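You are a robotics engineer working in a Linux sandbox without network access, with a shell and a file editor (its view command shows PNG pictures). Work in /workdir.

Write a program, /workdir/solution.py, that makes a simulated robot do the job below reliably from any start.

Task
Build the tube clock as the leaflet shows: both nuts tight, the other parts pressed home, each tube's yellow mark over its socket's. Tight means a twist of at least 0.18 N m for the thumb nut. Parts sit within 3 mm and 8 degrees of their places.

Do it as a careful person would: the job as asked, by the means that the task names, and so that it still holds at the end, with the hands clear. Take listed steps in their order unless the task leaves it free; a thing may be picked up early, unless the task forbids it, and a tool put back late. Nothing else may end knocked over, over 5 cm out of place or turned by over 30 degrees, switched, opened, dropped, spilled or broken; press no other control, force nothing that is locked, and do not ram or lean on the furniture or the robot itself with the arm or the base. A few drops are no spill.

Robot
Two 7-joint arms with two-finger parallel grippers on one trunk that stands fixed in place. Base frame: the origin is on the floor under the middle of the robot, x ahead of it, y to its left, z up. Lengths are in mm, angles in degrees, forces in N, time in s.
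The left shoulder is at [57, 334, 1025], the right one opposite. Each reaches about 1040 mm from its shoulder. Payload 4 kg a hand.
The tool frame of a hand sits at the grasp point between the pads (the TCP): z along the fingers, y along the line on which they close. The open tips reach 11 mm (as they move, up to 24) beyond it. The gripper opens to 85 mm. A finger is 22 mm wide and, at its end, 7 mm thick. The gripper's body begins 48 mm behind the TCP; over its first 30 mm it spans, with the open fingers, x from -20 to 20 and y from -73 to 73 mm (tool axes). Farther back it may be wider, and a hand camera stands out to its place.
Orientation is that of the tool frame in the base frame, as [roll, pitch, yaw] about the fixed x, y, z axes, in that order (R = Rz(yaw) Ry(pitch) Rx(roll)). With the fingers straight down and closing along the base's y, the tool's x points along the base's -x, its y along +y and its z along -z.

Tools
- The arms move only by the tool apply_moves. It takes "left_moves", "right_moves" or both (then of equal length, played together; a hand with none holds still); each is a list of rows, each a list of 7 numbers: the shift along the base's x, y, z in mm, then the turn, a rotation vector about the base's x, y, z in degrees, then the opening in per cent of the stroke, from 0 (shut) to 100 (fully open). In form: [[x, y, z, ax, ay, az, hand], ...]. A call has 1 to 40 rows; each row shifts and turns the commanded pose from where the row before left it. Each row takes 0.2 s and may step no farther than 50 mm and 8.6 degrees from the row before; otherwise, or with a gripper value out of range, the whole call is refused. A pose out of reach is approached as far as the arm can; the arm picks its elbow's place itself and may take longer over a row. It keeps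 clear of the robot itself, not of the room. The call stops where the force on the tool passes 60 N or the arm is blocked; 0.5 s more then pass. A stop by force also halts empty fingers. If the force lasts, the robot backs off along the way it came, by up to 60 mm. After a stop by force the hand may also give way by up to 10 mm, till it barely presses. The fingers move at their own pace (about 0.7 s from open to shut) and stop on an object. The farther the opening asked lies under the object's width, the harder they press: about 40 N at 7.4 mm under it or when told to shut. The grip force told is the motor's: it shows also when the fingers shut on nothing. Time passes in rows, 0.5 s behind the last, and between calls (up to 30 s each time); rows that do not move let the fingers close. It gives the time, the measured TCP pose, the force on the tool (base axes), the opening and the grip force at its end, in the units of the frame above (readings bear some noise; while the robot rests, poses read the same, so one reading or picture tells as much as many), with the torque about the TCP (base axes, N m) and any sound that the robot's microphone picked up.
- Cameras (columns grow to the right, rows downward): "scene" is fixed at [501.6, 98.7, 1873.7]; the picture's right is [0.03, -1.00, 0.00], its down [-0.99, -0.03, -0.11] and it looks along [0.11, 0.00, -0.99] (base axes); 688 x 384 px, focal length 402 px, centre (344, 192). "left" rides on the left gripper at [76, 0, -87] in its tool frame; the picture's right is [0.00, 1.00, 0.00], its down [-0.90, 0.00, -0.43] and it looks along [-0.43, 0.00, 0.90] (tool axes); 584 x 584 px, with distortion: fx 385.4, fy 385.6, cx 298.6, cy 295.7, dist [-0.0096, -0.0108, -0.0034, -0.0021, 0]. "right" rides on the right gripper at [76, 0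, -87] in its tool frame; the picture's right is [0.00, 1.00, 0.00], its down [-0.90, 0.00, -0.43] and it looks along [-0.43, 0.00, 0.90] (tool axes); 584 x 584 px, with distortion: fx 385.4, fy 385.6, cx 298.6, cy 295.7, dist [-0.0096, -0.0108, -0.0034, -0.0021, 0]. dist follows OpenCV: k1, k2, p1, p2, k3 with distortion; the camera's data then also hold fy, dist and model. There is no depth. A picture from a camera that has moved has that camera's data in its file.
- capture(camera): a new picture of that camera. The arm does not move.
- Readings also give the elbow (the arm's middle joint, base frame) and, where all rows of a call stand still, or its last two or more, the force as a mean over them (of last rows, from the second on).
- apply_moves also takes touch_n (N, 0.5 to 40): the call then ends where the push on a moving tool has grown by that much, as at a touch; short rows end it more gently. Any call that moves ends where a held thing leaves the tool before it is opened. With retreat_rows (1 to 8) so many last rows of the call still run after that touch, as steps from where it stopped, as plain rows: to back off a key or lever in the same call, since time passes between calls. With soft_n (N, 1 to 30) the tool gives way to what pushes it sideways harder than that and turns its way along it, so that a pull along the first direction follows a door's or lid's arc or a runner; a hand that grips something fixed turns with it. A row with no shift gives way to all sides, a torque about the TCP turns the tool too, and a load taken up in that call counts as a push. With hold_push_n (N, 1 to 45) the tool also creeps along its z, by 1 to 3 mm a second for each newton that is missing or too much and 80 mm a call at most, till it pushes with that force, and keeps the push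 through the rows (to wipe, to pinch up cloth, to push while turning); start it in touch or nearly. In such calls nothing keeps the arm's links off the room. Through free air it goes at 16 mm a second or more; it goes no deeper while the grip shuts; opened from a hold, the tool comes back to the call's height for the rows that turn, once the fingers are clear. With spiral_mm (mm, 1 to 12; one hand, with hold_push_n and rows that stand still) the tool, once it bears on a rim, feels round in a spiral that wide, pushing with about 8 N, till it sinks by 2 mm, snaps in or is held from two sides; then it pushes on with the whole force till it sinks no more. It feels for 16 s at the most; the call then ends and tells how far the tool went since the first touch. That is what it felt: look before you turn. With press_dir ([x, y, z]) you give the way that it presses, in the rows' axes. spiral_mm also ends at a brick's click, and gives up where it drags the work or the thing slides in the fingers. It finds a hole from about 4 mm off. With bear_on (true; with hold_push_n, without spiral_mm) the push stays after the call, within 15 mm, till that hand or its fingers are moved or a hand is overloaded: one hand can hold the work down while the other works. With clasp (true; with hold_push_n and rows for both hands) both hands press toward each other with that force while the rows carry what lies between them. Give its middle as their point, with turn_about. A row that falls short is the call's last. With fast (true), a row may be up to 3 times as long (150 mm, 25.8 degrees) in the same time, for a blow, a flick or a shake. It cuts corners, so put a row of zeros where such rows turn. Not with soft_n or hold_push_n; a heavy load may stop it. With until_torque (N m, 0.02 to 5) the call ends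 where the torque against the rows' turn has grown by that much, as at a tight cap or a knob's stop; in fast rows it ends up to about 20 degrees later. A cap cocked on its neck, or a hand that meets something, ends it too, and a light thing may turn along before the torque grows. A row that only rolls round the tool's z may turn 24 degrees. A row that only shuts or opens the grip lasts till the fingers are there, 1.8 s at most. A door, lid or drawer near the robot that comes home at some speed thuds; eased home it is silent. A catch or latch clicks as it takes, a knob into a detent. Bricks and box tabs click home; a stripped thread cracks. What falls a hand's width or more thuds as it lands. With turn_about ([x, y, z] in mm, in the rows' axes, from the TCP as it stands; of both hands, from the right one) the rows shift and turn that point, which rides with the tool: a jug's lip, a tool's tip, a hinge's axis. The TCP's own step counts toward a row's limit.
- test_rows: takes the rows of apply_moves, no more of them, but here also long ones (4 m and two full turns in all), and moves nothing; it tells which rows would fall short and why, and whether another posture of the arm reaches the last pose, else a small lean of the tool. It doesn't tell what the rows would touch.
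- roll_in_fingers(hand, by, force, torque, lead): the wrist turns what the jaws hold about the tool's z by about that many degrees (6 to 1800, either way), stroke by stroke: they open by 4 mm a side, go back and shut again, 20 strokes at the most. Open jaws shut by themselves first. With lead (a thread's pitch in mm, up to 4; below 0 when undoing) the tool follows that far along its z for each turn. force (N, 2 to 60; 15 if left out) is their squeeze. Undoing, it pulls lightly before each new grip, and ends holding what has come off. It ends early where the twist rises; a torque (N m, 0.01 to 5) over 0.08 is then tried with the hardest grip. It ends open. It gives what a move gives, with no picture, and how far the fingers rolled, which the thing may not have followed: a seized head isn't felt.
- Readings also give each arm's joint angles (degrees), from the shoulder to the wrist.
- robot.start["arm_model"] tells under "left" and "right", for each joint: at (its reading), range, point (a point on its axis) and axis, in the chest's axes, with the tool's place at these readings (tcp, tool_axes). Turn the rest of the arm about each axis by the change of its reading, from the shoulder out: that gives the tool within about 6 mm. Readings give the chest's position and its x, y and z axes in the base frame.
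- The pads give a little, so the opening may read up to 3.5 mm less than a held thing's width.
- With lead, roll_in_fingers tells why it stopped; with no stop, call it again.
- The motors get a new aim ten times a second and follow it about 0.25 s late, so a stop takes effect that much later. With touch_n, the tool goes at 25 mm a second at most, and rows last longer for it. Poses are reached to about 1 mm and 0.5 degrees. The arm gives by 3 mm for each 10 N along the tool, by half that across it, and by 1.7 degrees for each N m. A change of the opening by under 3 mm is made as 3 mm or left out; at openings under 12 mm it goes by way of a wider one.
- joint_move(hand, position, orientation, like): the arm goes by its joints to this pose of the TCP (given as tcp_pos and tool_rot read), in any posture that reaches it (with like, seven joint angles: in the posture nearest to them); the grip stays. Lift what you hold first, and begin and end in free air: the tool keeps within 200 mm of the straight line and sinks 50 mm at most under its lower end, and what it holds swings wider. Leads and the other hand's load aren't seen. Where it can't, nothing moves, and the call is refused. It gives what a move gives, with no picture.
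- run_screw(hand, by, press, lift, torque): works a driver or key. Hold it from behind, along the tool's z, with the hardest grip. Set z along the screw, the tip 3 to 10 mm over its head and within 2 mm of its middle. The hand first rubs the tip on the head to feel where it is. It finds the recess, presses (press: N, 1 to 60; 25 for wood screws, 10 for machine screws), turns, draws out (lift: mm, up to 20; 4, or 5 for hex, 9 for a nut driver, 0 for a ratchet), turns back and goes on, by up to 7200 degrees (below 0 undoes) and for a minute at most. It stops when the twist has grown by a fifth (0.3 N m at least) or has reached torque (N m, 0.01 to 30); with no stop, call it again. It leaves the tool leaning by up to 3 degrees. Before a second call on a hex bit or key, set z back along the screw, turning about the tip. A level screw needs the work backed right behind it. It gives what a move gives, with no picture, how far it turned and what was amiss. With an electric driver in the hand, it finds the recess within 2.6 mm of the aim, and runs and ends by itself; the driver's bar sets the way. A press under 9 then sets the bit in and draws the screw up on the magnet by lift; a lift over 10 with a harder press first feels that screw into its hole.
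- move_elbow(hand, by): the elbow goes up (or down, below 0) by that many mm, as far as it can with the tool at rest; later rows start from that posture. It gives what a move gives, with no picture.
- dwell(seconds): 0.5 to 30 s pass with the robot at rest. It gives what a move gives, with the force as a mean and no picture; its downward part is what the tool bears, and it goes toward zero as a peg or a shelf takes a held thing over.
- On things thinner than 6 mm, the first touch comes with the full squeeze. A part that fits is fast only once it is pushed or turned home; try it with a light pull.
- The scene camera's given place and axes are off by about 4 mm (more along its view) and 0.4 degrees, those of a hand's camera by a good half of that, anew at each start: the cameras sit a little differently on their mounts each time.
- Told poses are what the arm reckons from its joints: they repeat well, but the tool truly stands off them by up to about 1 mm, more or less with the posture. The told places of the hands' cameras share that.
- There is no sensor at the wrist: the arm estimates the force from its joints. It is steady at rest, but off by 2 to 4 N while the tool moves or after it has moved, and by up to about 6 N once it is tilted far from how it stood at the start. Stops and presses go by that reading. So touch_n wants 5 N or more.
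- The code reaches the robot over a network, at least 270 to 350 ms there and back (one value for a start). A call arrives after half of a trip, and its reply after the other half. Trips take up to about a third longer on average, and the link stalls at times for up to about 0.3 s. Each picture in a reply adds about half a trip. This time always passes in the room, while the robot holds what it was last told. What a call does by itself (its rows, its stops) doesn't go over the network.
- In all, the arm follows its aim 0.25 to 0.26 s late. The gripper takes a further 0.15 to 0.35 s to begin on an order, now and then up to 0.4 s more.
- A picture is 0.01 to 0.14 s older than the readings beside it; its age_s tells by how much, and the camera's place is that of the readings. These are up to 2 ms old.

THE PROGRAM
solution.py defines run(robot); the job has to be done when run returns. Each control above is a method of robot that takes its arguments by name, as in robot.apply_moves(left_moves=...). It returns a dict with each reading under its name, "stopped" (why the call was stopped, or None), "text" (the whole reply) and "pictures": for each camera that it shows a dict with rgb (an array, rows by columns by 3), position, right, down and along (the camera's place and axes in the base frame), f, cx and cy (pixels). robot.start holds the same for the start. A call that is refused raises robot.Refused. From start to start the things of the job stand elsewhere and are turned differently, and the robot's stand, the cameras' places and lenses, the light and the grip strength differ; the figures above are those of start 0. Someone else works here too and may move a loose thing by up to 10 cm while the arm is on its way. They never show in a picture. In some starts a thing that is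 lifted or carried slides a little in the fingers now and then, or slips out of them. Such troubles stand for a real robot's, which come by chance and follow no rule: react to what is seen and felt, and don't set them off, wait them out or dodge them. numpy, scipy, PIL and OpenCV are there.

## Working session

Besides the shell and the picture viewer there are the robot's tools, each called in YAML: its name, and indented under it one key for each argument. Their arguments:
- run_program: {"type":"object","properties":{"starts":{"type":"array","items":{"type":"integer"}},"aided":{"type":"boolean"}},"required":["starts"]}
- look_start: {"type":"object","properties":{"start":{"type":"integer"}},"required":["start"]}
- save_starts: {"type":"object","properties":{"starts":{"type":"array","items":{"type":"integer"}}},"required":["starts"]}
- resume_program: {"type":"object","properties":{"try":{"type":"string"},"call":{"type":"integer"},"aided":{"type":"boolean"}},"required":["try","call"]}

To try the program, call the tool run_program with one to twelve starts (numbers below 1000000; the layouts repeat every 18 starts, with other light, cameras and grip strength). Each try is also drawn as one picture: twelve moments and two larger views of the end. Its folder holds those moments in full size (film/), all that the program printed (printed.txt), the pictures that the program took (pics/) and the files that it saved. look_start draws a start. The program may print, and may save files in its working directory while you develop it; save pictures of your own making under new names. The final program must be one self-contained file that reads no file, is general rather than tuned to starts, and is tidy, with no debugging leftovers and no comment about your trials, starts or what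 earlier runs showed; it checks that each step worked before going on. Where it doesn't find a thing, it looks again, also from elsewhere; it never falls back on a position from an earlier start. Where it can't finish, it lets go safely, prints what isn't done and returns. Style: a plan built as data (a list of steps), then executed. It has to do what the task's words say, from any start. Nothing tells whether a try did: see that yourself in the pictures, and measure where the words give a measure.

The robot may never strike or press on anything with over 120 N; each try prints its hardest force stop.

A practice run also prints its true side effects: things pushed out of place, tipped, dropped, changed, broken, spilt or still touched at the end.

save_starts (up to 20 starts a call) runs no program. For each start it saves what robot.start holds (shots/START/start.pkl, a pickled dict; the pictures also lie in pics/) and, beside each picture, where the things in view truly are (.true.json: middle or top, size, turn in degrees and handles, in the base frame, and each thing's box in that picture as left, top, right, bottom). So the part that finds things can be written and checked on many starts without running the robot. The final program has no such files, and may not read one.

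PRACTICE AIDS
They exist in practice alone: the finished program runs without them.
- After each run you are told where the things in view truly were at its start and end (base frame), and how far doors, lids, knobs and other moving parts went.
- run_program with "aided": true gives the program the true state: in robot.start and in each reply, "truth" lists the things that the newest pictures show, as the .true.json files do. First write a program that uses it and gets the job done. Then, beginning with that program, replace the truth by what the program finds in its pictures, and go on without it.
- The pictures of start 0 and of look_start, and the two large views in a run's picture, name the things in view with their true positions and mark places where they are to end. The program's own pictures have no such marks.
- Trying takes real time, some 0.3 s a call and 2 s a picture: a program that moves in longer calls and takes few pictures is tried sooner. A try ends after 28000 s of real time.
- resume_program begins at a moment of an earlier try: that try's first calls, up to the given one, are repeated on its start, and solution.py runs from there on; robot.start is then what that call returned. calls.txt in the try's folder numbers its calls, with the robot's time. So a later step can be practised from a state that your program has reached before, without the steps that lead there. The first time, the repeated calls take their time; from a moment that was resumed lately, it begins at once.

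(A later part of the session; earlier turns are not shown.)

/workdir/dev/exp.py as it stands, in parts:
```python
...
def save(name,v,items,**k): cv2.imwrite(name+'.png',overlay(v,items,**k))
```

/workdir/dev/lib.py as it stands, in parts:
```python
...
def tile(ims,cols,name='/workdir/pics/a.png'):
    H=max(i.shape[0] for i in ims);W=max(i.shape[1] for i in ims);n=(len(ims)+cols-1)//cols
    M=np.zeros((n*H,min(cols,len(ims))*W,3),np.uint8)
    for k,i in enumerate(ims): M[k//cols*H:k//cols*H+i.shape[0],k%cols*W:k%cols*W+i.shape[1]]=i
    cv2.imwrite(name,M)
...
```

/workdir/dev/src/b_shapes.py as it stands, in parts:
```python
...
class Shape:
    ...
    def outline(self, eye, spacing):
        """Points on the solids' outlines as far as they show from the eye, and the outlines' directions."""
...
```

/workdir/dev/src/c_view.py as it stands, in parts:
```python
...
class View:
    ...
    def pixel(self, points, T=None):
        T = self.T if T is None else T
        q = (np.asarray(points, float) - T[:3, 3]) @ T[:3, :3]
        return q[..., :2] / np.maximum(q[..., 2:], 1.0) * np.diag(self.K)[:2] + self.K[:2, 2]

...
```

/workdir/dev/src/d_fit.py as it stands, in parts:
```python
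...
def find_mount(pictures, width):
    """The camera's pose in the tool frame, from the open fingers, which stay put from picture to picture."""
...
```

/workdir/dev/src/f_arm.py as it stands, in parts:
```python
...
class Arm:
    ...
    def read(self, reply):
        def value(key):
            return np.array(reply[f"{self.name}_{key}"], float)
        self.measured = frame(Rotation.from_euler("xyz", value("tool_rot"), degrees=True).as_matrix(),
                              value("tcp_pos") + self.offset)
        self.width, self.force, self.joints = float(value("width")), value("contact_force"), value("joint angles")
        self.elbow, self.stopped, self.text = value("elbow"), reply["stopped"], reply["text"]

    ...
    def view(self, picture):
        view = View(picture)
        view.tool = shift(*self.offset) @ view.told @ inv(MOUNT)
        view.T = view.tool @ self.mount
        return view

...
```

run_program:
  starts: [20,21,22,23,24,25,26,27,28,29,30,31]
  aided: true

```text
start 20: the program ran to its end; ended at 87 s after 57 calls; force stops 0; side effects: none; picture: runs/010_start20/film.png
truly, at the start (base frame, mm): cover plate middle [717.0, -170.0, 776.0], turned -90.0 degrees; driver module middle [541.0, 107.0, 770.0], turned 162.0 degrees; timer module middle [599.0, -142.0, 769.0], turned 137.0 degrees; power module middle [612.0, -292.0, 773.0], turned -23.0 degrees; thumb nut middle [504.0, -71.0, 769.0], turned 109.0 degrees; setting knob middle [659.0, -207.0, 770.0], turned 18.0 degrees; colon lamp middle [562.0, 314.0, 793.0], turned -90.0 degrees; thumb nut middle [567.0, 41.0, 769.0], turned 118.0 degrees; setting knob middle [590.0, -212.0, 770.0], turned -4.0 degrees; colon lamp middle [632.0, 314.0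, 793.0], turned -90.0 degrees; number tube middle [732.0, 440.0, 772.0], turned -141.0 degrees; number tube middle [522.0, 490.0, 772.0], turned -57.0 degrees; number tube middle [597.0, 256.0, 772.0], turned -135.0 degrees; number tube middle [663.0, 572.0, 760.0], turned 141.0 degrees; number tube middle [747.0, 296.0, 772.0], turned -34.0 degrees; number tube middle [594.0, 516.0, 770.0], turned 114.0 degrees
truly, at the end (base frame, mm): cover plate middle [717.0, -170.0, 776.0], turned -90.0 degrees; driver module middle [541.0, 107.0, 770.0], turned 162.0 degrees; timer module middle [599.0, -142.0, 769.0], turned 137.0 degrees; power module middle [612.0, -292.0, 773.0], turned -23.0 degrees; thumb nut middle [504.0, -71.0, 769.0], turned 109.0 degrees; setting knob middle [659.0, -207.0, 770.0], turned 18.0 degrees; colon lamp middle [562.0, 314.0, 793.0], turned -90.0 degrees; thumb nut middle [567.0, 41.0, 769.0], turned 118.0 degrees; setting knob middle [590.0, -212.0, 770.0], turned -4.0 degrees; number tube middle [732.0, 440.0, 772.0], turned -141.0 degrees; number tube middle [522.0, 490.0, 772.0], turned -57.0 degrees; number tube middle [597.0, 256.0, 772.0], turned -135.0 degrees; number tube middle [663.0, 572.0, 760.0], turned 141.0 degrees; number tube middle [747.0, 296.0, 772.0], turned -34.0 degrees; number tube middle [594.0, 516.0, 770.0], turned 114.0 degrees; blue press top middle [631.0, -393.0, 850.0], turned to 0.0 degrees (shut 0.0, open 20.0)
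truly, parts that move: blue press top turns from 0 (shut) to 20 (open) degrees: 0 at the start, 0 to 0 on the way, 0 at the end

start 21: the program ran to its end; ended at 84 s after 61 calls; force stops 0; side effects: none; picture: runs/010_start21/film.png
truly, at the start (base frame, mm): cover plate middle [767.0, -270.0, 776.0], turned -90.0 degrees; driver module middle [848.0, -15.0, 757.0], turned -80.0 degrees; timer module middle [696.0, -165.0, 769.0], turned 124.0 degrees; power module middle [577.0, -350.0, 773.0], turned 145.0 degrees; thumb nut middle [658.0, -251.0, 769.0], turned -67.0 degrees; setting knob middle [604.0, -9.0, 770.0], turned -114.0 degrees; colon lamp middle [612.0, 214.0, 793.0], turned -90.0 degrees; thumb nut middle [612.0, -164.0, 769.0], turned 162.0 degrees; setting knob middle [600.0, -120.0, 770.0], turned -131.0 degrees; colon lamp middle [682.0, 214.0, 793.0], turned -90.0 degrees; number tube middle [710.0, 421.0, 768.0], turned 66.0 degrees; number tube middle [822.0, 133.0, 768.0], turned 22.0 degrees; number tube middle [573.0, 156.0, 772.0], turned 27.0 degrees; number tube middle [738.0, 240.0, 772.0], turned -66.0 degrees; number tube middle [622.0, 44.0, 772.0], turned -44.0 degrees; number tube middle [584.0, 399.0, 772.0], turned 105.0 degrees
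truly, at the end (base frame, mm): cover plate middle [767.0, -270.0, 776.0], turned -90.0 degrees; driver module middle [848.0, -15.0, 757.0], turned -80.0 degrees; timer module middle [696.0, -165.0, 769.0], turned 124.0 degrees; power module middle [577.0, -350.0, 773.0], turned 145.0 degrees; thumb nut middle [658.0, -251.0, 769.0], turned -67.0 degrees; setting knob middle [604.0, -9.0, 770.0], turned -114.0 degrees; thumb nut middle [612.0, -164.0, 769.0], turned 162.0 degrees; setting knob middle [600.0, -120.0, 770.0], turned -131.0 degrees; number tube middle [710.0, 421.0, 768.0], turned 66.0 degrees; number tube middle [822.0, 133.0, 768.0], turned 22.0 degrees; number tube middle [573.0, 156.0, 772.0], turned 27.0 degrees; number tube middle [738.0, 240.0, 772.0], turned -66.0 degrees; number tube middle [622.0, 44.0, 772.0], turned -44.0 degrees; number tube middle [584.0, 399.0, 772.0], turned 105.0 degrees; blue press top middle [681.0, -493.0, 850.0], turned to 0.0 degrees (shut 0.0, open 20.0); gel bottle cap middle [681.0, -493.0, 836.0], turned 154.0 degrees
truly, parts that move: blue press top turns from 0 (shut) to 20 (open) degrees: 0 at the start, 0 to 0 on the way, 0 at the end

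start 22: the program ran to its end; ended at 82 s after 57 calls; force stops 0; side effects: none; picture: runs/010_start22/film.png
truly, at the start (base frame, mm): cover plate middle [667.0, -270.0, 776.0], turned -90.0 degrees; driver module middle [490.0, -19.0, 770.0], turned -77.0 degrees; timer module middle [469.0, -190.0, 769.0], turned -66.0 degrees; power module middle [475.0, -142.0, 773.0], turned -83.0 degrees; thumb nut middle [462.0, 73.0, 769.0], turned -18.0 degrees; setting knob middle [560.0, -226.0, 770.0], turned -90.0 degrees; colon lamp middle [512.0, 214.0, 793.0], turned -90.0 degrees; thumb nut middle [502.0, -367.0, 769.0], turned 109.0 degrees; setting knob middle [453.0, -357.0, 770.0], turned -66.0 degrees; colon lamp middle [582.0, 214.0, 793.0], turned -90.0 degrees; number tube middle [547.0, 365.0, 772.0], turned -10.0 degrees; number tube middle [661.0, 161.0, 772.0], turned -115.0 degrees; number tube middle [810.0, -27.0, 760.0], turned 159.0 degrees; number tube middle [660.0, 379.0, 772.0], turned -49.0 degrees; number tube middle [513.0, 131.0, 772.0], turned 57.0 degrees; number tube middle [461.0, 321.0, 771.0], turned -61.0 degrees
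truly, at the end (base frame, mm): cover plate middle [667.0, -270.0, 776.0], turned -90.0 degrees; driver module middle [490.0, -19.0, 770.0], turned -77.0 degrees; timer module middle [469.0, -190.0, 769.0], turned -66.0 degrees; power module middle [475.0, -142.0, 773.0], turned -83.0 degrees; thumb nut middle [462.0, 73.0, 769.0], turned -18.0 degrees; setting knob middle [560.0, -226.0, 770.0], turned -90.0 degrees; colon lamp middle [512.0, 214.0, 793.0], turned -90.0 degrees; thumb nut middle [502.0, -367.0, 769.0], turned 109.0 degrees; setting knob middle [453.0, -357.0, 770.0], turned -66.0 degrees; colon lamp middle [582.0, 214.0, 793.0], turned -90.0 degrees; number tube middle [547.0, 365.0, 772.0], turned -10.0 degrees; number tube middle [661.0, 161.0, 772.0], turned -115.0 degrees; number tube middle [810.0, -27.0, 760.0], turned 159.0 degrees; number tube middle [660.0, 379.0, 772.0], turned -49.0 degrees; number tube middle [543.0, 78.0, 772.0], turned 178.0 degrees; number tube middle [461.0, 321.0, 771.0], turned -61.0 degrees

start 23: the program ran to its end; ended at 91 s after 61 calls; force stops 0; side effects: none; picture: runs/010_start23/film.png
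truly, at the start (base frame, mm): cover plate middle [767.0, -220.0, 776.0], turned -90.0 degrees; driver module middle [583.0, -3.0, 770.0], turned 46.0 degrees; timer module middle [674.0, -140.0, 769.0], turned -106.0 degrees; power module middle [655.0, -384.0, 759.0], turned 25.0 degrees; thumb nut middle [560.0, -274.0, 769.0], turned -137.0 degrees; setting knob middle [636.0, -261.0, 770.0], turned 140.0 degrees; colon lamp middle [612.0, 264.0, 793.0], turned -90.0 degrees; thumb nut middle [574.0, -155.0, 769.0], turned 26.0 degrees; setting knob middle [626.0, -187.0, 770.0], turned 70.0 degrees; colon lamp middle [682.0, 264.0, 793.0], turned -90.0 degrees; number tube middle [790.0, 305.0, 772.0], turned -149.0 degrees; number tube middle [715.0, 296.0, 772.0], turned 3.0 degrees; number tube middle [822.0, 196.0, 767.0], turned -8.0 degrees; number tube middle [740.0, 238.0, 772.0], turned 5.0 degrees; number tube middle [584.0, 136.0, 772.0], turned -105.0 degrees; number tube middle [809.0, 476.0, 766.0], turned 39.0 degrees
truly, at the end (base frame, mm): cover plate middle [767.0, -220.0, 776.0], turned -90.0 degrees; driver module middle [583.0, -3.0, 770.0], turned 46.0 degrees; timer module middle [674.0, -140.0, 769.0], turned -106.0 degrees; power module middle [655.0, -384.0, 759.0], turned 25.0 degrees; thumb nut middle [560.0, -274.0, 769.0], turned -137.0 degrees; setting knob middle [636.0, -261.0, 770.0], turned 140.0 degrees; colon lamp middle [612.0, 264.0, 793.0], turned -90.0 degrees; thumb nut middle [574.0, -155.0, 769.0], turned 26.0 degrees; setting knob middle [626.0, -187.0, 770.0], turned 70.0 degrees; colon lamp middle [682.0, 264.0, 793.0], turned -90.0 degrees; number tube middle [790.0, 305.0, 772.0], turned -149.0 degrees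; number tube middle [715.0, 296.0, 772.0], turned 3.0 degrees; number tube middle [822.0, 196.0, 767.0], turned -8.0 degrees; number tube middle [740.0, 238.0, 772.0], turned 5.0 degrees; number tube middle [584.0, 136.0, 772.0], turned -105.0 degrees; number tube middle [809.0, 476.0, 766.0], turned 39.0 degrees

start 24: the program ran to its end; ended at 88 s after 57 calls; force stops 0; side effects: none; picture: runs/010_start24/film.png
truly, at the start (base frame, mm): cover plate middle [717.0, -220.0, 776.0], turned -90.0 degrees; driver module middle [756.0, 90.0, 770.0], turned 37.0 degrees; timer module middle [759.0, -2.0, 769.0], turned 38.0 degrees; power module middle [633.0, -357.0, 773.0], turned -67.0 degrees; thumb nut middle [528.0, 28.0, 769.0], turned -67.0 degrees; setting knob middle [525.0, -73.0, 770.0], turned 165.0 degrees; colon lamp middle [562.0, 264.0, 793.0], turned -90.0 degrees; thumb nut middle [505.0, -194.0, 769.0], turned 3.0 degrees; setting knob middle [589.0, -112.0, 770.0], turned -102.0 degrees; colon lamp middle [632.0, 264.0, 793.0], turned -90.0 degrees; number tube middle [594.0, 375.0, 772.0], turned -170.0 degrees; number tube middle [731.0, 275.0, 772.0], turned -128.0 degrees; number tube middle [512.0, 384.0, 772.0], turned -171.0 degrees; number tube middle [708.0, 352.0, 772.0], turned 74.0 degrees; number tube middle [575.0, 144.0, 772.0], turned -22.0 degrees; number tube middle [668.0, 339.0, 772.0], turned -163.0 degrees
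truly, at the end (base frame, mm): cover plate middle [717.0, -220.0, 776.0], turned -90.0 degrees; driver module middle [756.0, 90.0, 770.0], turned 37.0 degrees; timer module middle [759.0, -2.0, 769.0], turned 38.0 degrees; power module middle [633.0, -357.0, 773.0], turned -67.0 degrees; thumb nut middle [528.0, 28.0, 769.0], turned -67.0 degrees; setting knob middle [525.0, -73.0, 770.0], turned 165.0 degrees; colon lamp middle [562.0, 264.0, 793.0], turned -90.0 degrees; thumb nut middle [505.0, -194.0, 769.0], turned 3.0 degrees; setting knob middle [589.0, -112.0, 770.0], turned -102.0 degrees; colon lamp middle [632.0, 264.0, 793.0], turned -90.0 degrees; number tube middle [594.0, 375.0, 772.0], turned -170.0 degrees; number tube middle [731.0, 275.0, 772.0], turned -128.0 degrees; number tube middle [512.0, 384.0, 772.0], turned -171.0 degrees; number tube middle [708.0, 352.0, 772.0], turned 74.0 degrees; number tube middle [575.0, 144.0, 772.0], turned -22.0 degrees; number tube middle [668.0, 339.0, 772.0], turned -163.0 degrees

start 25: the program ran to its end; ended at 81 s after 61 calls; force stops 0; side effects: none; picture: runs/010_start25/film.png
truly, at the start (base frame, mm): cover plate middle [767.0, -220.0, 776.0], turned -90.0 degrees; driver module middle [604.0, -69.0, 770.0], turned -153.0 degrees; timer module middle [578.0, -293.0, 769.0], turned 57.0 degrees; power module middle [625.0, -382.0, 760.0], turned 114.0 degrees; thumb nut middle [613.0, 12.0, 769.0], turned 83.0 degrees; setting knob middle [625.0, -241.0, 770.0], turned -124.0 degrees; colon lamp middle [612.0, 264.0, 793.0], turned -90.0 degrees; thumb nut middle [705.0, -123.0, 769.0], turned -136.0 degrees; setting knob middle [698.0, -343.0, 770.0], turned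 94.0 degrees; colon lamp middle [682.0, 264.0, 793.0], turned -90.0 degrees; number tube middle [751.0, 364.0, 772.0], turned -137.0 degrees; number tube middle [855.0, 163.0, 760.0], turned -138.0 degrees; number tube middle [617.0, 74.0, 772.0], turned -94.0 degrees; number tube middle [775.0, 240.0, 772.0], turned -6.0 degrees; number tube middle [566.0, 163.0, 772.0], turned 13.0 degrees; number tube middle [585.0, 218.0, 772.0], turned 13.0 degrees
truly, at the end (base frame, mm): cover plate middle [767.0, -220.0, 776.0], turned -90.0 degrees; driver module middle [604.0, -69.0, 770.0], turned -153.0 degrees; timer module middle [578.0, -293.0, 769.0], turned 57.0 degrees; power module middle [625.0, -382.0, 760.0], turned 114.0 degrees; thumb nut middle [613.0, 12.0, 769.0], turned 83.0 degrees; setting knob middle [625.0, -241.0, 770.0], turned -124.0 degrees; colon lamp middle [612.0, 264.0, 793.0], turned -90.0 degrees; thumb nut middle [705.0, -123.0, 769.0], turned -136.0 degrees; setting knob middle [698.0, -343.0, 770.0], turned 94.0 degrees; colon lamp middle [682.0, 264.0, 793.0], turned -90.0 degrees; number tube middle [751.0, 364.0, 772.0], turned -137.0 degrees; number tube middle [855.0, 163.0, 760.0], turned -138.0 degrees; number tube middle [617.0, 74.0, 772.0], turned -94.0 degrees; number tube middle [775.0, 240.0, 772.0], turned -6.0 degrees; number tube middle [566.0, 163.0, 772.0], turned 13.0 degrees; number tube middle [585.0, 218.0, 772.0], turned 13.0 degrees

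start 26: the program ran to its end; ended at 86 s after 61 calls; force stops 0; side effects: none; picture: runs/010_start26/film.png
truly, at the start (base frame, mm): cover plate middle [717.0, -220.0, 776.0], turned -90.0 degrees; driver module middle [513.0, 51.0, 770.0], turned -34.0 degrees; timer module middle [539.0, -49.0, 769.0], turned 59.0 degrees; power module middle [647.0, -155.0, 773.0], turned 81.0 degrees; thumb nut middle [771.0, 10.0, 762.0], turned -22.0 degrees; setting knob middle [667.0, -358.0, 770.0], turned 82.0 degrees; colon lamp middle [562.0, 264.0, 793.0], turned -90.0 degrees; thumb nut middle [548.0, -246.0, 769.0], turned 167.0 degrees; setting knob middle [513.0, -328.0, 770.0], turned -94.0 degrees; colon lamp middle [632.0, 264.0, 793.0], turned -90.0 degrees; number tube middle [702.0, 236.0, 772.0], turned -58.0 degrees; number tube middle [698.0, 401.0, 772.0], turned 116.0 degrees; number tube middle [687.0, 341.0, 772.0], turned -129.0 degrees; number tube middle [571.0, 141.0, 772.0], turned -134.0 degrees; number tube middle [652.0, 213.0, 772.0], turned -61.0 degrees; number tube middle [754.0, 93.0, 772.0], turned -99.0 degrees
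truly, at the end (base frame, mm): cover plate middle [717.0, -220.0, 776.0], turned -90.0 degrees; driver module middle [513.0, 51.0, 770.0], turned -34.0 degrees; timer module middle [539.0, -49.0, 769.0], turned 59.0 degrees; power module middle [647.0, -155.0, 773.0], turned 81.0 degrees; thumb nut middle [771.0, 10.0, 762.0], turned -22.0 degrees; setting knob middle [667.0, -358.0, 770.0], turned 82.0 degrees; colon lamp middle [562.0, 264.0, 793.0], turned -90.0 degrees; thumb nut middle [548.0, -246.0, 769.0], turned 167.0 degrees; setting knob middle [513.0, -328.0, 770.0], turned -94.0 degrees; colon lamp middle [632.0, 264.0, 793.0], turned -90.0 degrees; number tube middle [702.0, 236.0, 772.0], turned -58.0 degrees; number tube middle [698.0, 401.0, 772.0], turned 116.0 degrees; number tube middle [687.0, 341.0, 772.0], turned -129.0 degrees; number tube middle [571.0, 141.0, 772.0], turned -134.0 degrees; number tube middle [652.0, 213.0, 772.0], turned -61.0 degrees; number tube middle [754.0, 93.0, 772.0], turned -99.0 degrees

start 27: the program ran to its end; ended at 83 s after 57 calls; force stops 0; side effects: none; picture: runs/010_start27/film.png
truly, at the start (base frame, mm): cover plate middle [717.0, -170.0, 776.0], turned -90.0 degrees; driver module middle [531.0, 11.0, 770.0], turned 160.0 degrees; timer module middle [609.0, -331.0, 757.0], turned -168.0 degrees; power module middle [653.0, -276.0, 773.0], turned -18.0 degrees; thumb nut middle [557.0, 159.0, 769.0], turned -138.0 degrees; setting knob middle [596.0, -283.0, 770.0], turned 86.0 degrees; colon lamp middle [562.0, 314.0, 793.0], turned -90.0 degrees; thumb nut middle [511.0, -159.0, 769.0], turned -18.0 degrees; setting knob middle [544.0, -218.0, 770.0], turned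 -158.0 degrees; colon lamp middle [632.0, 314.0, 793.0], turned -90.0 degrees; number tube middle [598.0, 405.0, 772.0], turned -88.0 degrees; number tube middle [703.0, 351.0, 772.0], turned 120.0 degrees; number tube middle [668.0, 383.0, 772.0], turned -31.0 degrees; number tube middle [723.0, 303.0, 772.0], turned 1.0 degrees; number tube middle [568.0, 114.0, 772.0], turned 131.0 degrees; number tube middle [551.0, 269.0, 772.0], turned -150.0 degrees
truly, at the end (base frame, mm): cover plate middle [717.0, -170.0, 776.0], turned -90.0 degrees; driver module middle [531.0, 11.0, 770.0], turned 160.0 degrees; timer module middle [609.0, -331.0, 757.0], turned -168.0 degrees; power module middle [653.0, -276.0, 773.0], turned -18.0 degrees; thumb nut middle [557.0, 159.0, 769.0], turned -138.0 degrees; setting knob middle [596.0, -283.0, 770.0], turned 86.0 degrees; colon lamp middle [562.0, 314.0, 793.0], turned -90.0 degrees; thumb nut middle [511.0, -159.0, 769.0], turned -18.0 degrees; setting knob middle [544.0, -218.0, 770.0], turned -158.0 degrees; colon lamp middle [632.0, 314.0, 793.0], turned -90.0 degrees; number tube middle [598.0, 405.0, 772.0], turned -88.0 degrees; number tube middle [703.0, 351.0, 772.0], turned 120.0 degrees; number tube middle [668.0, 383.0, 772.0], turned -31.0 degrees; number tube middle [723.0, 303.0, 772.0], turned 1.0 degrees; number tube middle [568.0, 114.0, 772.0], turned 131.0 degrees; number tube middle [551.0, 269.0, 772.0], turned -150.0 degrees
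truly, parts that move: blue press top turns from 0 (shut) to 20 (open) degrees: 0 at the start, 0 to 0 on the way, 0 at the end

start 28: the program ran to its end; ended at 90 s after 65 calls; force stops 0; side effects: none; picture: runs/010_start28/film.png
truly, at the start (base frame, mm): cover plate middle [767.0, -220.0, 776.0], turned -90.0 degrees; driver module middle [810.0, 47.0, 770.0], turned 104.0 degrees; timer module middle [563.0, -18.0, 769.0], turned 162.0 degrees; power module middle [558.0, -286.0, 773.0], turned -67.0 degrees; thumb nut middle [697.0, -273.0, 769.0], turned 64.0 degrees; setting knob middle [701.0, -397.0, 758.0], turned 11.0 degrees; colon lamp middle [612.0, 264.0, 793.0], turned -90.0 degrees; thumb nut middle [822.0, -35.0, 762.0], turned -72.0 degrees; setting knob middle [617.0, -310.0, 770.0], turned -31.0 degrees; colon lamp middle [682.0, 264.0, 793.0], turned -90.0 degrees; number tube middle [597.0, 183.0, 772.0], turned -107.0 degrees; number tube middle [654.0, 346.0, 772.0], turned -15.0 degrees; number tube middle [578.0, 434.0, 772.0], turned 142.0 degrees; number tube middle [759.0, 492.0, 760.0], turned -118.0 degrees; number tube middle [711.0, 327.0, 772.0], turned 173.0 degrees; number tube middle [680.0, 216.0, 772.0], turned -111.0 degrees
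truly, at the end (base frame, mm): cover plate middle [767.0, -220.0, 776.0], turned -90.0 degrees; driver module middle [810.0, 47.0, 770.0], turned 104.0 degrees; timer module middle [563.0, -18.0, 769.0], turned 162.0 degrees; power module middle [558.0, -286.0, 773.0], turned -67.0 degrees; thumb nut middle [697.0, -273.0, 769.0], turned 64.0 degrees; setting knob middle [701.0, -397.0, 758.0], turned 11.0 degrees; colon lamp middle [612.0, 264.0, 793.0], turned -90.0 degrees; thumb nut middle [822.0, -35.0, 762.0], turned -72.0 degrees; setting knob middle [617.0, -310.0, 770.0], turned -31.0 degrees; colon lamp middle [682.0, 264.0, 793.0], turned -90.0 degrees; number tube middle [597.0, 183.0, 772.0], turned -107.0 degrees; number tube middle [654.0, 346.0, 772.0], turned -15.0 degrees; number tube middle [578.0, 434.0, 772.0], turned 142.0 degrees; number tube middle [759.0, 492.0, 760.0], turned -118.0 degrees; number tube middle [711.0, 327.0, 772.0], turned 173.0 degrees; number tube middle [680.0, 216.0, 772.0], turned -111.0 degrees

start 29: the program ran to its end; ended at 90 s after 61 calls; force stops 0; side effects: none; picture: runs/010_start29/film.png
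truly, at the start (base frame, mm): cover plate middle [667.0, -170.0, 776.0], turned -90.0 degrees; driver module middle [516.0, -244.0, 770.0], turned 176.0 degrees; timer module middle [609.0, -307.0, 769.0], turned -39.0 degrees; power module middle [543.0, -345.0, 760.0], turned 152.0 degrees; thumb nut middle [574.0, -68.0, 769.0], turned 57.0 degrees; setting knob middle [582.0, -191.0, 770.0], turned -34.0 degrees; colon lamp middle [512.0, 314.0, 793.0], turned -90.0 degrees; thumb nut middle [493.0, -7.0, 769.0], turned 104.0 degrees; setting knob middle [598.0, -242.0, 770.0], turned 9.0 degrees; colon lamp middle [582.0, 314.0, 793.0], turned -90.0 degrees; number tube middle [667.0, 485.0, 772.0], turned -109.0 degrees; number tube middle [680.0, 333.0, 772.0], turned -118.0 degrees; number tube middle [476.0, 409.0, 772.0], turned 174.0 degrees; number tube middle [484.0, 160.0, 772.0], turned -16.0 degrees; number tube middle [535.0, 544.0, 762.0], turned -3.0 degrees; number tube middle [665.0, 432.0, 772.0], turned -15.0 degrees
truly, at the end (base frame, mm): cover plate middle [667.0, -170.0, 776.0], turned -90.0 degrees; driver module middle [516.0, -244.0, 770.0], turned 176.0 degrees; timer module middle [609.0, -307.0, 769.0], turned -39.0 degrees; power module middle [543.0, -345.0, 760.0], turned 152.0 degrees; thumb nut middle [574.0, -68.0, 769.0], turned 57.0 degrees; setting knob middle [582.0, -191.0, 770.0], turned -34.0 degrees; colon lamp middle [512.0, 314.0, 793.0], turned -90.0 degrees; thumb nut middle [493.0, -7.0, 769.0], turned 104.0 degrees; setting knob middle [598.0, -242.0, 770.0], turned 9.0 degrees; colon lamp middle [582.0, 314.0, 793.0], turned -90.0 degrees; number tube middle [667.0, 485.0, 772.0], turned -109.0 degrees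; number tube middle [680.0, 333.0, 772.0], turned -118.0 degrees; number tube middle [476.0, 409.0, 772.0], turned 174.0 degrees; number tube middle [484.0, 160.0, 772.0], turned -16.0 degrees; number tube middle [535.0, 544.0, 762.0], turned -3.0 degrees; number tube middle [665.0, 432.0, 772.0], turned -15.0 degrees
truly, parts that move: blue press top turns from 0 (shut) to 20 (open) degrees: 0 at the start, 0 to 0 on the way, 0 at the end

start 30: the program ran to its end; ended at 89 s after 61 calls; force stops 0; side effects: none; picture: runs/010_start30/film.png
truly, at the start (base frame, mm): cover plate middle [717.0, -220.0, 776.0], turned -90.0 degrees; driver module middle [548.0, 180.0, 770.0], turned -121.0 degrees; timer module middle [529.0, -368.0, 764.0], turned -22.0 degrees; power module middle [666.0, -155.0, 773.0], turned -97.0 degrees; thumb nut middle [512.0, 129.0, 769.0], turned -65.0 degrees; setting knob middle [530.0, -264.0, 770.0], turned 83.0 degrees; colon lamp middle [562.0, 264.0, 793.0], turned -90.0 degrees; thumb nut middle [508.0, -132.0, 769.0], turned 144.0 degrees; setting knob middle [571.0, -102.0, 770.0], turned 157.0 degrees; colon lamp middle [632.0, 264.0, 793.0], turned -90.0 degrees; number tube middle [684.0, 395.0, 772.0], turned -79.0 degrees; number tube middle [728.0, 378.0, 772.0], turned -73.0 degrees; number tube middle [505.0, 438.0, 771.0], turned 84.0 degrees; number tube middle [703.0, 239.0, 772.0], turned -42.0 degrees; number tube middle [566.0, 124.0, 772.0], turned -111.0 degrees; number tube middle [641.0, 228.0, 772.0], turned -102.0 degrees
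truly, at the end (base frame, mm): cover plate middle [717.0, -220.0, 776.0], turned -90.0 degrees; driver module middle [548.0, 180.0, 770.0], turned -121.0 degrees; timer module middle [529.0, -368.0, 764.0], turned -22.0 degrees; power module middle [666.0, -155.0, 773.0], turned -97.0 degrees; thumb nut middle [512.0, 129.0, 769.0], turned -65.0 degrees; setting knob middle [530.0, -264.0, 770.0], turned 83.0 degrees; colon lamp middle [562.0, 264.0, 793.0], turned -90.0 degrees; thumb nut middle [508.0, -132.0, 769.0], turned 144.0 degrees; setting knob middle [571.0, -102.0, 770.0], turned 157.0 degrees; colon lamp middle [632.0, 264.0, 793.0], turned -90.0 degrees; number tube middle [684.0, 395.0, 772.0], turned -79.0 degrees; number tube middle [728.0, 378.0, 772.0], turned -73.0 degrees; number tube middle [505.0, 438.0, 771.0], turned 84.0 degrees; number tube middle [703.0, 239.0, 772.0], turned -42.0 degrees; number tube middle [566.0, 124.0, 772.0], turned -111.0 degrees; number tube middle [641.0, 228.0, 772.0], turned -102.0 degrees
truly, parts that move: blue press top turns from 0 (shut) to 20 (open) degrees: 0 at the start, 0 to 0 on the way, 0 at the end

start 31: the program ran to its end; ended at 97 s after 65 calls; force stops 0; side effects: none; picture: runs/010_start31/film.png
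truly, at the start (base frame, mm): cover plate middle [717.0, -220.0, 776.0], turned -90.0 degrees; driver module middle [769.0, -51.0, 767.0], turned 35.0 degrees; timer module middle [533.0, -139.0, 769.0], turned 117.0 degrees; power module middle [514.0, -375.0, 767.0], turned 82.0 degrees; thumb nut middle [547.0, 5.0, 769.0], turned -144.0 degrees; setting knob middle [622.0, -180.0, 770.0], turned -172.0 degrees; colon lamp middle [562.0, 264.0, 793.0], turned -90.0 degrees; thumb nut middle [750.0, 33.0, 769.0], turned -150.0 degrees; setting knob middle [659.0, -316.0, 770.0], turned 38.0 degrees; colon lamp middle [632.0, 264.0, 793.0], turned -90.0 degrees; number tube middle [692.0, 445.0, 772.0], turned -53.0 degrees; number tube middle [691.0, 223.0, 772.0], turned -180.0 degrees; number tube middle [592.0, 388.0, 772.0], turned 0.0 degrees; number tube middle [735.0, 318.0, 772.0], turned 106.0 degrees; number tube middle [519.0, 77.0, 772.0], turned -179.0 degrees; number tube middle [700.0, 341.0, 772.0], turned 91.0 degrees
truly, at the end (base frame, mm): cover plate middle [717.0, -220.0, 776.0], turned -90.0 degrees; driver module middle [769.0, -51.0, 767.0], turned 35.0 degrees; timer module middle [533.0, -139.0, 769.0], turned 117.0 degrees; power module middle [514.0, -375.0, 767.0], turned 82.0 degrees; thumb nut middle [547.0, 5.0, 769.0], turned -144.0 degrees; setting knob middle [622.0, -180.0, 770.0], turned -172.0 degrees; colon lamp middle [562.0, 264.0, 793.0], turned -90.0 degrees; thumb nut middle [750.0, 33.0, 769.0], turned -150.0 degrees; setting knob middle [659.0, -316.0, 770.0], turned 38.0 degrees; colon lamp middle [632.0, 264.0, 793.0], turned -90.0 degrees; number tube middle [692.0, 445.0, 772.0], turned -53.0 degrees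; number tube middle [691.0, 223.0, 772.0], turned -180.0 degrees; number tube middle [592.0, 388.0, 772.0], turned 0.0 degrees; number tube middle [735.0, 318.0, 772.0], turned 106.0 degrees; number tube middle [519.0, 77.0, 772.0], turned -179.0 degrees; number tube middle [700.0, 341.0, 772.0], turned 91.0 degrees
truly, parts that move: blue press top turns from 0 (shut) to 20 (open) degrees: 0 at the start, 0 to 0 on the way, 0 at the end
```

run_program:
  starts: [32,33,34,35]
  aided: true

```text
start 32: the program ran to its end; ended at 82 s after 57 calls; force stops 0; side effects: none; picture: runs/011_start32/film.png
truly, at the start (base frame, mm): cover plate middle [717.0, -270.0, 776.0], turned -90.0 degrees; driver module middle [540.0, -200.0, 770.0], turned 9.0 degrees; timer module middle [530.0, -63.0, 769.0], turned 13.0 degrees; power module middle [650.0, -207.0, 773.0], turned -128.0 degrees; thumb nut middle [575.0, -156.0, 769.0], turned 0.0 degrees; setting knob middle [564.0, -409.0, 770.0], turned 15.0 degrees; colon lamp middle [562.0, 214.0, 793.0], turned -90.0 degrees; thumb nut middle [520.0, -291.0, 769.0], turned 166.0 degrees; setting knob middle [514.0, -366.0, 770.0], turned 99.0 degrees; colon lamp middle [632.0, 214.0, 793.0], turned -90.0 degrees; number tube middle [711.0, 162.0, 772.0], turned 175.0 degrees; number tube middle [730.0, 317.0, 772.0], turned -38.0 degrees; number tube middle [557.0, 143.0, 772.0], turned -179.0 degrees; number tube middle [598.0, 322.0, 772.0], turned 159.0 degrees; number tube middle [709.0, 241.0, 772.0], turned -73.0 degrees; number tube middle [580.0, 369.0, 784.0], turned -84.0 degrees
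truly, at the end (base frame, mm): cover plate middle [717.0, -270.0, 776.0], turned -90.0 degrees; driver module middle [540.0, -200.0, 770.0], turned 9.0 degrees; timer module middle [530.0, -63.0, 769.0], turned 13.0 degrees; power module middle [650.0, -207.0, 773.0], turned -128.0 degrees; thumb nut middle [575.0, -156.0, 769.0], turned 0.0 degrees; setting knob middle [564.0, -409.0, 770.0], turned 15.0 degrees; colon lamp middle [562.0, 214.0, 793.0], turned -90.0 degrees; thumb nut middle [520.0, -291.0, 769.0], turned 166.0 degrees; setting knob middle [514.0, -366.0, 770.0], turned 99.0 degrees; colon lamp middle [632.0, 214.0, 793.0], turned -90.0 degrees; number tube middle [711.0, 162.0, 772.0], turned 175.0 degrees; number tube middle [730.0, 317.0, 772.0], turned -38.0 degrees; number tube middle [557.0, 143.0, 772.0], turned -179.0 degrees; number tube middle [598.0, 322.0, 772.0], turned 159.0 degrees; number tube middle [709.0, 241.0, 772.0], turned -73.0 degrees; number tube middle [580.0, 369.0, 784.0], turned -84.0 degrees

start 33: the program ran to its end; ended at 89 s after 61 calls; force stops 0; side effects: none; picture: runs/011_start33/film.png
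truly, at the start (base frame, mm): cover plate middle [717.0, -170.0, 776.0], turned -90.0 degrees; driver module middle [557.0, -278.0, 770.0], turned -1.0 degrees; timer module middle [662.0, -161.0, 769.0], turned 15.0 degrees; power module middle [603.0, -247.0, 773.0], turned 0.0 degrees; thumb nut middle [614.0, -154.0, 769.0], turned -107.0 degrees; setting knob middle [568.0, 6.0, 770.0], turned 174.0 degrees; colon lamp middle [562.0, 314.0, 793.0], turned -90.0 degrees; thumb nut middle [774.0, 103.0, 759.0], turned -67.0 degrees; setting knob middle [531.0, -192.0, 770.0], turned 37.0 degrees; colon lamp middle [632.0, 314.0, 793.0], turned -90.0 degrees; number tube middle [518.0, 396.0, 772.0], turned -128.0 degrees; number tube middle [692.0, 484.0, 772.0], turned -109.0 degrees; number tube middle [748.0, 388.0, 772.0], turned 106.0 degrees; number tube middle [570.0, 245.0, 772.0], turned -57.0 degrees; number tube middle [667.0, 317.0, 772.0], turned -11.0 degrees; number tube middle [648.0, 263.0, 772.0], turned -99.0 degrees
truly, at the end (base frame, mm): cover plate middle [717.0, -170.0, 776.0], turned -90.0 degrees; driver module middle [557.0, -278.0, 770.0], turned -1.0 degrees; timer module middle [662.0, -161.0, 769.0], turned 15.0 degrees; power module middle [603.0, -247.0, 773.0], turned 0.0 degrees; thumb nut middle [614.0, -154.0, 769.0], turned -107.0 degrees; setting knob middle [568.0, 6.0, 770.0], turned 174.0 degrees; colon lamp middle [562.0, 314.0, 793.0], turned -90.0 degrees; thumb nut middle [774.0, 103.0, 759.0], turned -67.0 degrees; setting knob middle [531.0, -192.0, 770.0], turned 37.0 degrees; colon lamp middle [632.0, 314.0, 793.0], turned -90.0 degrees; number tube middle [518.0, 396.0, 772.0], turned -128.0 degrees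; number tube middle [692.0, 484.0, 772.0], turned -109.0 degrees; number tube middle [748.0, 388.0, 772.0], turned 106.0 degrees; number tube middle [570.0, 245.0, 772.0], turned -57.0 degrees; number tube middle [667.0, 317.0, 772.0], turned -11.0 degrees; number tube middle [648.0, 263.0, 772.0], turned -99.0 degrees

start 34: the program ran to its end; ended at 89 s after 57 calls; force stops 0; side effects: none; picture: runs/011_start34/film.png
truly, at the start (base frame, mm): cover plate middle [717.0, -220.0, 776.0], turned -90.0 degrees; driver module middle [573.0, -5.0, 770.0], turned -111.0 degrees; timer module middle [566.0, -140.0, 769.0], turned 84.0 degrees; power module middle [603.0, -327.0, 773.0], turned -52.0 degrees; thumb nut middle [755.0, -69.0, 769.0], turned 20.0 degrees; setting knob middle [666.0, -113.0, 770.0], turned 118.0 degrees; colon lamp middle [562.0, 264.0, 793.0], turned -90.0 degrees; thumb nut middle [507.0, -254.0, 769.0], turned -149.0 degrees; setting knob middle [532.0, -4.0, 770.0], turned 89.0 degrees; colon lamp middle [632.0, 264.0, 793.0], turned -90.0 degrees; number tube middle [529.0, 116.0, 772.0], turned -53.0 degrees; number tube middle [562.0, 160.0, 772.0], turned -64.0 degrees; number tube middle [702.0, 348.0, 772.0], turned -130.0 degrees; number tube middle [717.0, 386.0, 772.0], turned -97.0 degrees; number tube middle [510.0, 284.0, 772.0], turned 106.0 degrees; number tube middle [740.0, 237.0, 772.0], turned -2.0 degrees
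truly, at the end (base frame, mm): cover plate middle [717.0, -220.0, 776.0], turned -90.0 degrees; driver module middle [573.0, -5.0, 770.0], turned -111.0 degrees; timer module middle [566.0, -140.0, 769.0], turned 84.0 degrees; power module middle [603.0, -327.0, 773.0], turned -52.0 degrees; thumb nut middle [755.0, -69.0, 769.0], turned 20.0 degrees; setting knob middle [666.0, -113.0, 770.0], turned 118.0 degrees; colon lamp middle [562.0, 264.0, 793.0], turned -90.0 degrees; thumb nut middle [507.0, -254.0, 769.0], turned -149.0 degrees; setting knob middle [532.0, -4.0, 770.0], turned 89.0 degrees; colon lamp middle [632.0, 264.0, 793.0], turned -90.0 degrees; number tube middle [529.0, 116.0, 772.0], turned -53.0 degrees; number tube middle [562.0, 160.0, 772.0], turned -64.0 degrees; number tube middle [702.0, 348.0, 772.0], turned -130.0 degrees; number tube middle [717.0, 386.0, 772.0], turned -97.0 degrees; number tube middle [510.0, 284.0, 772.0], turned 106.0 degrees; number tube middle [740.0, 237.0, 772.0], turned -2.0 degrees

start 35: the program ran to its end; ended at 96 s after 61 calls; force stops 0; side effects: none; picture: runs/011_start35/film.png
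truly, at the start (base frame, mm): cover plate middle [717.0, -220.0, 776.0], turned -90.0 degrees; driver module middle [521.0, -270.0, 770.0], turned 148.0 degrees; timer module middle [633.0, -258.0, 769.0], turned -44.0 degrees; power module middle [670.0, -411.0, 760.0], turned 2.0 degrees; thumb nut middle [567.0, -53.0, 769.0], turned 149.0 degrees; setting knob middle [508.0, -107.0, 770.0], turned -106.0 degrees; colon lamp middle [562.0, 264.0, 793.0], turned -90.0 degrees; thumb nut middle [601.0, -109.0, 769.0], turned 68.0 degrees; setting knob middle [549.0, -4.0, 770.0], turned -13.0 degrees; colon lamp middle [632.0, 264.0, 793.0], turned -90.0 degrees; number tube middle [708.0, 211.0, 772.0], turned -60.0 degrees; number tube middle [519.0, 149.0, 772.0], turned 16.0 degrees; number tube middle [728.0, 341.0, 772.0], turned -23.0 degrees; number tube middle [795.0, 145.0, 760.0], turned -29.0 degrees; number tube middle [518.0, 422.0, 772.0], turned 27.0 degrees; number tube middle [509.0, 0.0, 772.0], turned 19.0 degrees
truly, at the end (base frame, mm): cover plate middle [717.0, -220.0, 776.0], turned -90.0 degrees; driver module middle [521.0, -270.0, 770.0], turned 148.0 degrees; timer module middle [633.0, -258.0, 769.0], turned -44.0 degrees; power module middle [670.0, -411.0, 760.0], turned 2.0 degrees; thumb nut middle [567.0, -53.0, 769.0], turned 149.0 degrees; setting knob middle [508.0, -107.0, 770.0], turned -106.0 degrees; thumb nut middle [601.0, -109.0, 769.0], turned 68.0 degrees; setting knob middle [549.0, -4.0, 770.0], turned -13.0 degrees; number tube middle [708.0, 211.0, 772.0], turned -60.0 degrees; number tube middle [519.0, 149.0, 772.0], turned 16.0 degrees; number tube middle [728.0, 341.0, 772.0], turned -23.0 degrees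; number tube middle [795.0, 145.0, 760.0], turned -29.0 degrees; number tube middle [518.0, 422.0, 772.0], turned 27.0 degrees; number tube middle [509.0, 0.0, 772.0], turned 19.0 degrees; blue press top middle [631.0, -443.0, 850.0], turned to 0.0 degrees (shut 0.0, open 20.0); gel bottle cap middle [631.0, -443.0, 836.0], turned 154.0 degrees
truly, parts that move: blue press top turns from 0 (shut) to 20 (open) degrees: 0 at the start, 0 to 0 on the way, 0 at the end
```

```bash
cd /workdir; grep -c SHORT runs/01[01]*/log.txt | tr '\n' ' '
```

```text
runs/010_start20/log.txt:1 runs/010_start21/log.txt:0 runs/010_start22/log.txt:0 runs/010_start23/log.txt:1 runs/010_start24/log.txt:1 runs/010_start25/log.txt:0 runs/010_start26/log.txt:0 runs/010_start27/log.txt:0 runs/010_start28/log.txt:0 runs/010_start29/log.txt:0 runs/010_start30/log.txt:0 runs/010_start31/log.txt:0 runs/011_start32/log.txt:0 runs/011_start33/log.txt:0 runs/011_start34/log.txt:0 runs/011_start35/log.txt:0 
```

```bash
cd /workdir
cat >> dev/lib.py <<'EOF'
class Stub:
    def __init__(s,start): s.start=start
def survey_run(n):
    R=glob.glob(f'/workdir/runs/0[01][019]_start{n}')[0]
    rb=Stub(pickle.load(open(R+'/start.pkl','rb'))); arms={h:Arm(rb,h) for h in ('left','right')}
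    P=[pickle.load(open(f,'rb')) for f in sorted(glob.glob(R+'/c*.pkl'))]
    S,C=[],[]
    for h,a in arms.items():
        ps=[p for p in P if p['hand']==h]; k=8 if h=='left' else 6
        f=f'{R}/mount_{h}.npy'
        if not os.path.exists(f): np.save(f,find_mount([p['pic'] for p in ps[:k]],85.1)[0])
        a.mount=np.load(f)
        for i,p in enumerate(ps): (S if i<k else C).append((a,p))
    return arms,S,C,pickle.load(open(R+'/truth.pk','rb'))
EOF
cat > /tmp/t.py <<'EOF'
exec(open('/workdir/dev/lib.py').read())
ims=[]
for n in range(18,36):
    arms,S,C,T=survey_run(n)
    pl=[t for t in T if 'plate' in t['name']][0]['centre']; b=np.array([pl[0]-55,pl[1]+270,762])
    row=[]
    for a,p in (S[1],S[9],S[12]):
        v=a.view(p['pic'])
    a,p=S[11]; v=a.view(p['pic']); ims.append(cv2.resize(v.rgb[:400,:,::-1],(292,200),interpolation=cv2.INTER_AREA))
    print(n,gap(MOUNT,arms['left'].mount)[:3],gap(MOUNT,arms['right'].mount)[:3],end=' | ')
tile(ims,6)
EOF
python /tmp/t.py
```

```text
18 [ 1.42  1.76 -7.19] [-0.72  0.56  0.64] | 19 [-0.99 -0.04  2.  ] [-0.56  1.15 -2.88] | 20 [-0.59  2.04  0.57] [-0.95 -1.45 -5.69] | 21 [ 1.11 -0.23 -0.14] [-1.55  1.77 -2.9 ] | 22 [ 0.68 -0.91  0.32] [-0.42  1.36 -4.95] | 23 [-1.57  0.51  0.03] [ 0.95  0.01 -2.67] | 24 [-1.76 -1.15  1.97] [-1.13 -0.23  1.  ] | 25 [-1.46 -2.63 -2.67] [-1.07  2.97  0.97] | 26 [ 0.37  1.69 -0.34] [ 2.68  0.49 -1.56] | 27 [ 3.41 -0.81 -2.27] [ 3.33 -1.67 -4.16] | 28 [ 2.79  0.53 -0.94] [-3.04 -0.86  1.91] | 29 [-1.88 -1.9   4.7 ] [-1.13 -0.75 -1.45] | 30 [-1.63  0.48  0.89] [-2.78  0.65 -1.63] | 31 [-1.33 -0.94  1.61] [-1.37 -3.24 -1.92] | 32 [ 0.85  0.35 -1.18] [-2.3  -1.11 -2.49] | 33 [ 0.39 -0.19  0.21] [ 0.85  1.25 -2.91] | 34 [-0.24 -1.12 -3.25] [0.25 0.37 1.85] | 35 [-0.55 -1.4   1.98] [-1.09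  2.02  3.69] | 
```

View /workdir/pics/a.png

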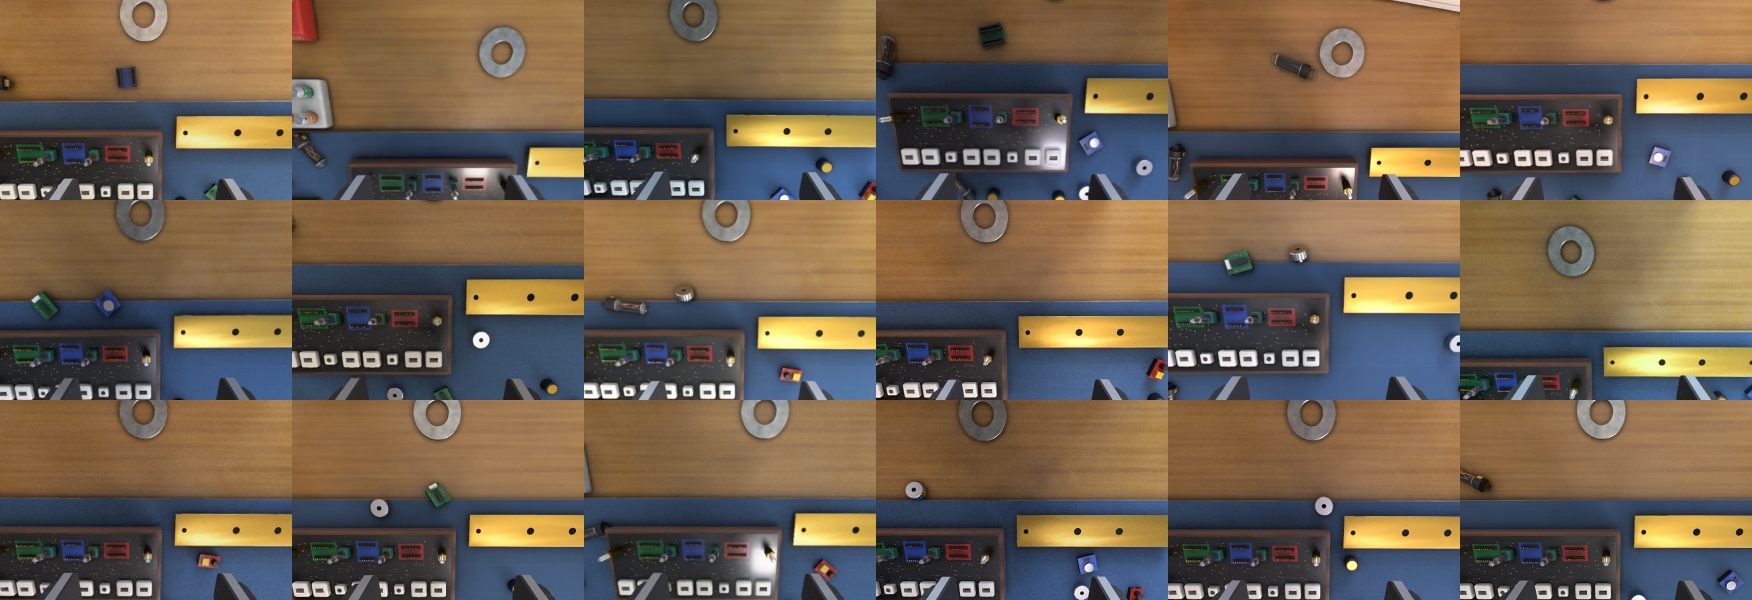

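```bash
cd /workdir; cat >> dev/lib.py <<'EOF'
def crop(v,c,half=22,size=220,gamma=.7,items=()):
    uv=v.pixel(np.array(c,float)); h=half*v.K[0,0]/np.linalg.norm(np.array(c)-v.eye); s=size/(2*h); lo=uv-h
    im=cv2.warpAffine(v.rgb,np.array([[s,0,-lo[0]*s],[0,s,-lo[1]*s]]),(size,size),flags=cv2.INTER_CUBIC)[:,:,::-1]
    im=(255*(im/255.)**gamma).astype(np.uint8)
    for sh,T in items:
        p,_=sh.outline(put(inv(T),v.eye),1.0)
        for q in np.rint((v.pixel(put(T,p))-lo)*s).astype(int):
            if 0<=q[0]<size and 0<=q[1]<size: im[q[1],q[0]]=(255,0,255)
    return im
EOF
cat > /tmp/t.py <<'EOF'
exec(open('/workdir/dev/lib.py').read())
ims=[];tubes=[]
for n in range(18,36):
    arms,S,C,T=survey_run(n)
    odd=[t for h in ('right','left') for t in T if t['tilt']>5 and (t['centre'][1]>0)==(h=='left')]
    order=[t for t in odd if t['centre'][1]<=0]+[t for t in odd if t['centre'][1]>0]
    C=[c for c in C if c[0].name=='right']+[c for c in C if c[0].name=='left']
    for t,(a,p) in zip(order,C):
        v=a.view(p['pic'])
        if 'tube' in t['name']:
            if n in (18,21,32) : tubes.append(crop(v,t['centre'],40))
        else: im=crop(v,t['centre']); cv2.putText(im,str(n),(3,12),0,.45,(0,255,255)); ims.append(im)
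for n in (21,24):
    arms,S,C,T=survey_run(n); c=[t for t in T if 'timer' in t['name']][0]['centre']
    vs=[a.view(p['pic']) for a,p in S]; v=min(vs,key=lambda v:np.linalg.norm(v.pixel(np.array(c))-[292,200])); ims.append(crop(v,c))
tile(ims[:16]+tubes[:16],8)
print(len(ims))
EOF
python /tmp/t.py
```

```text
16
```

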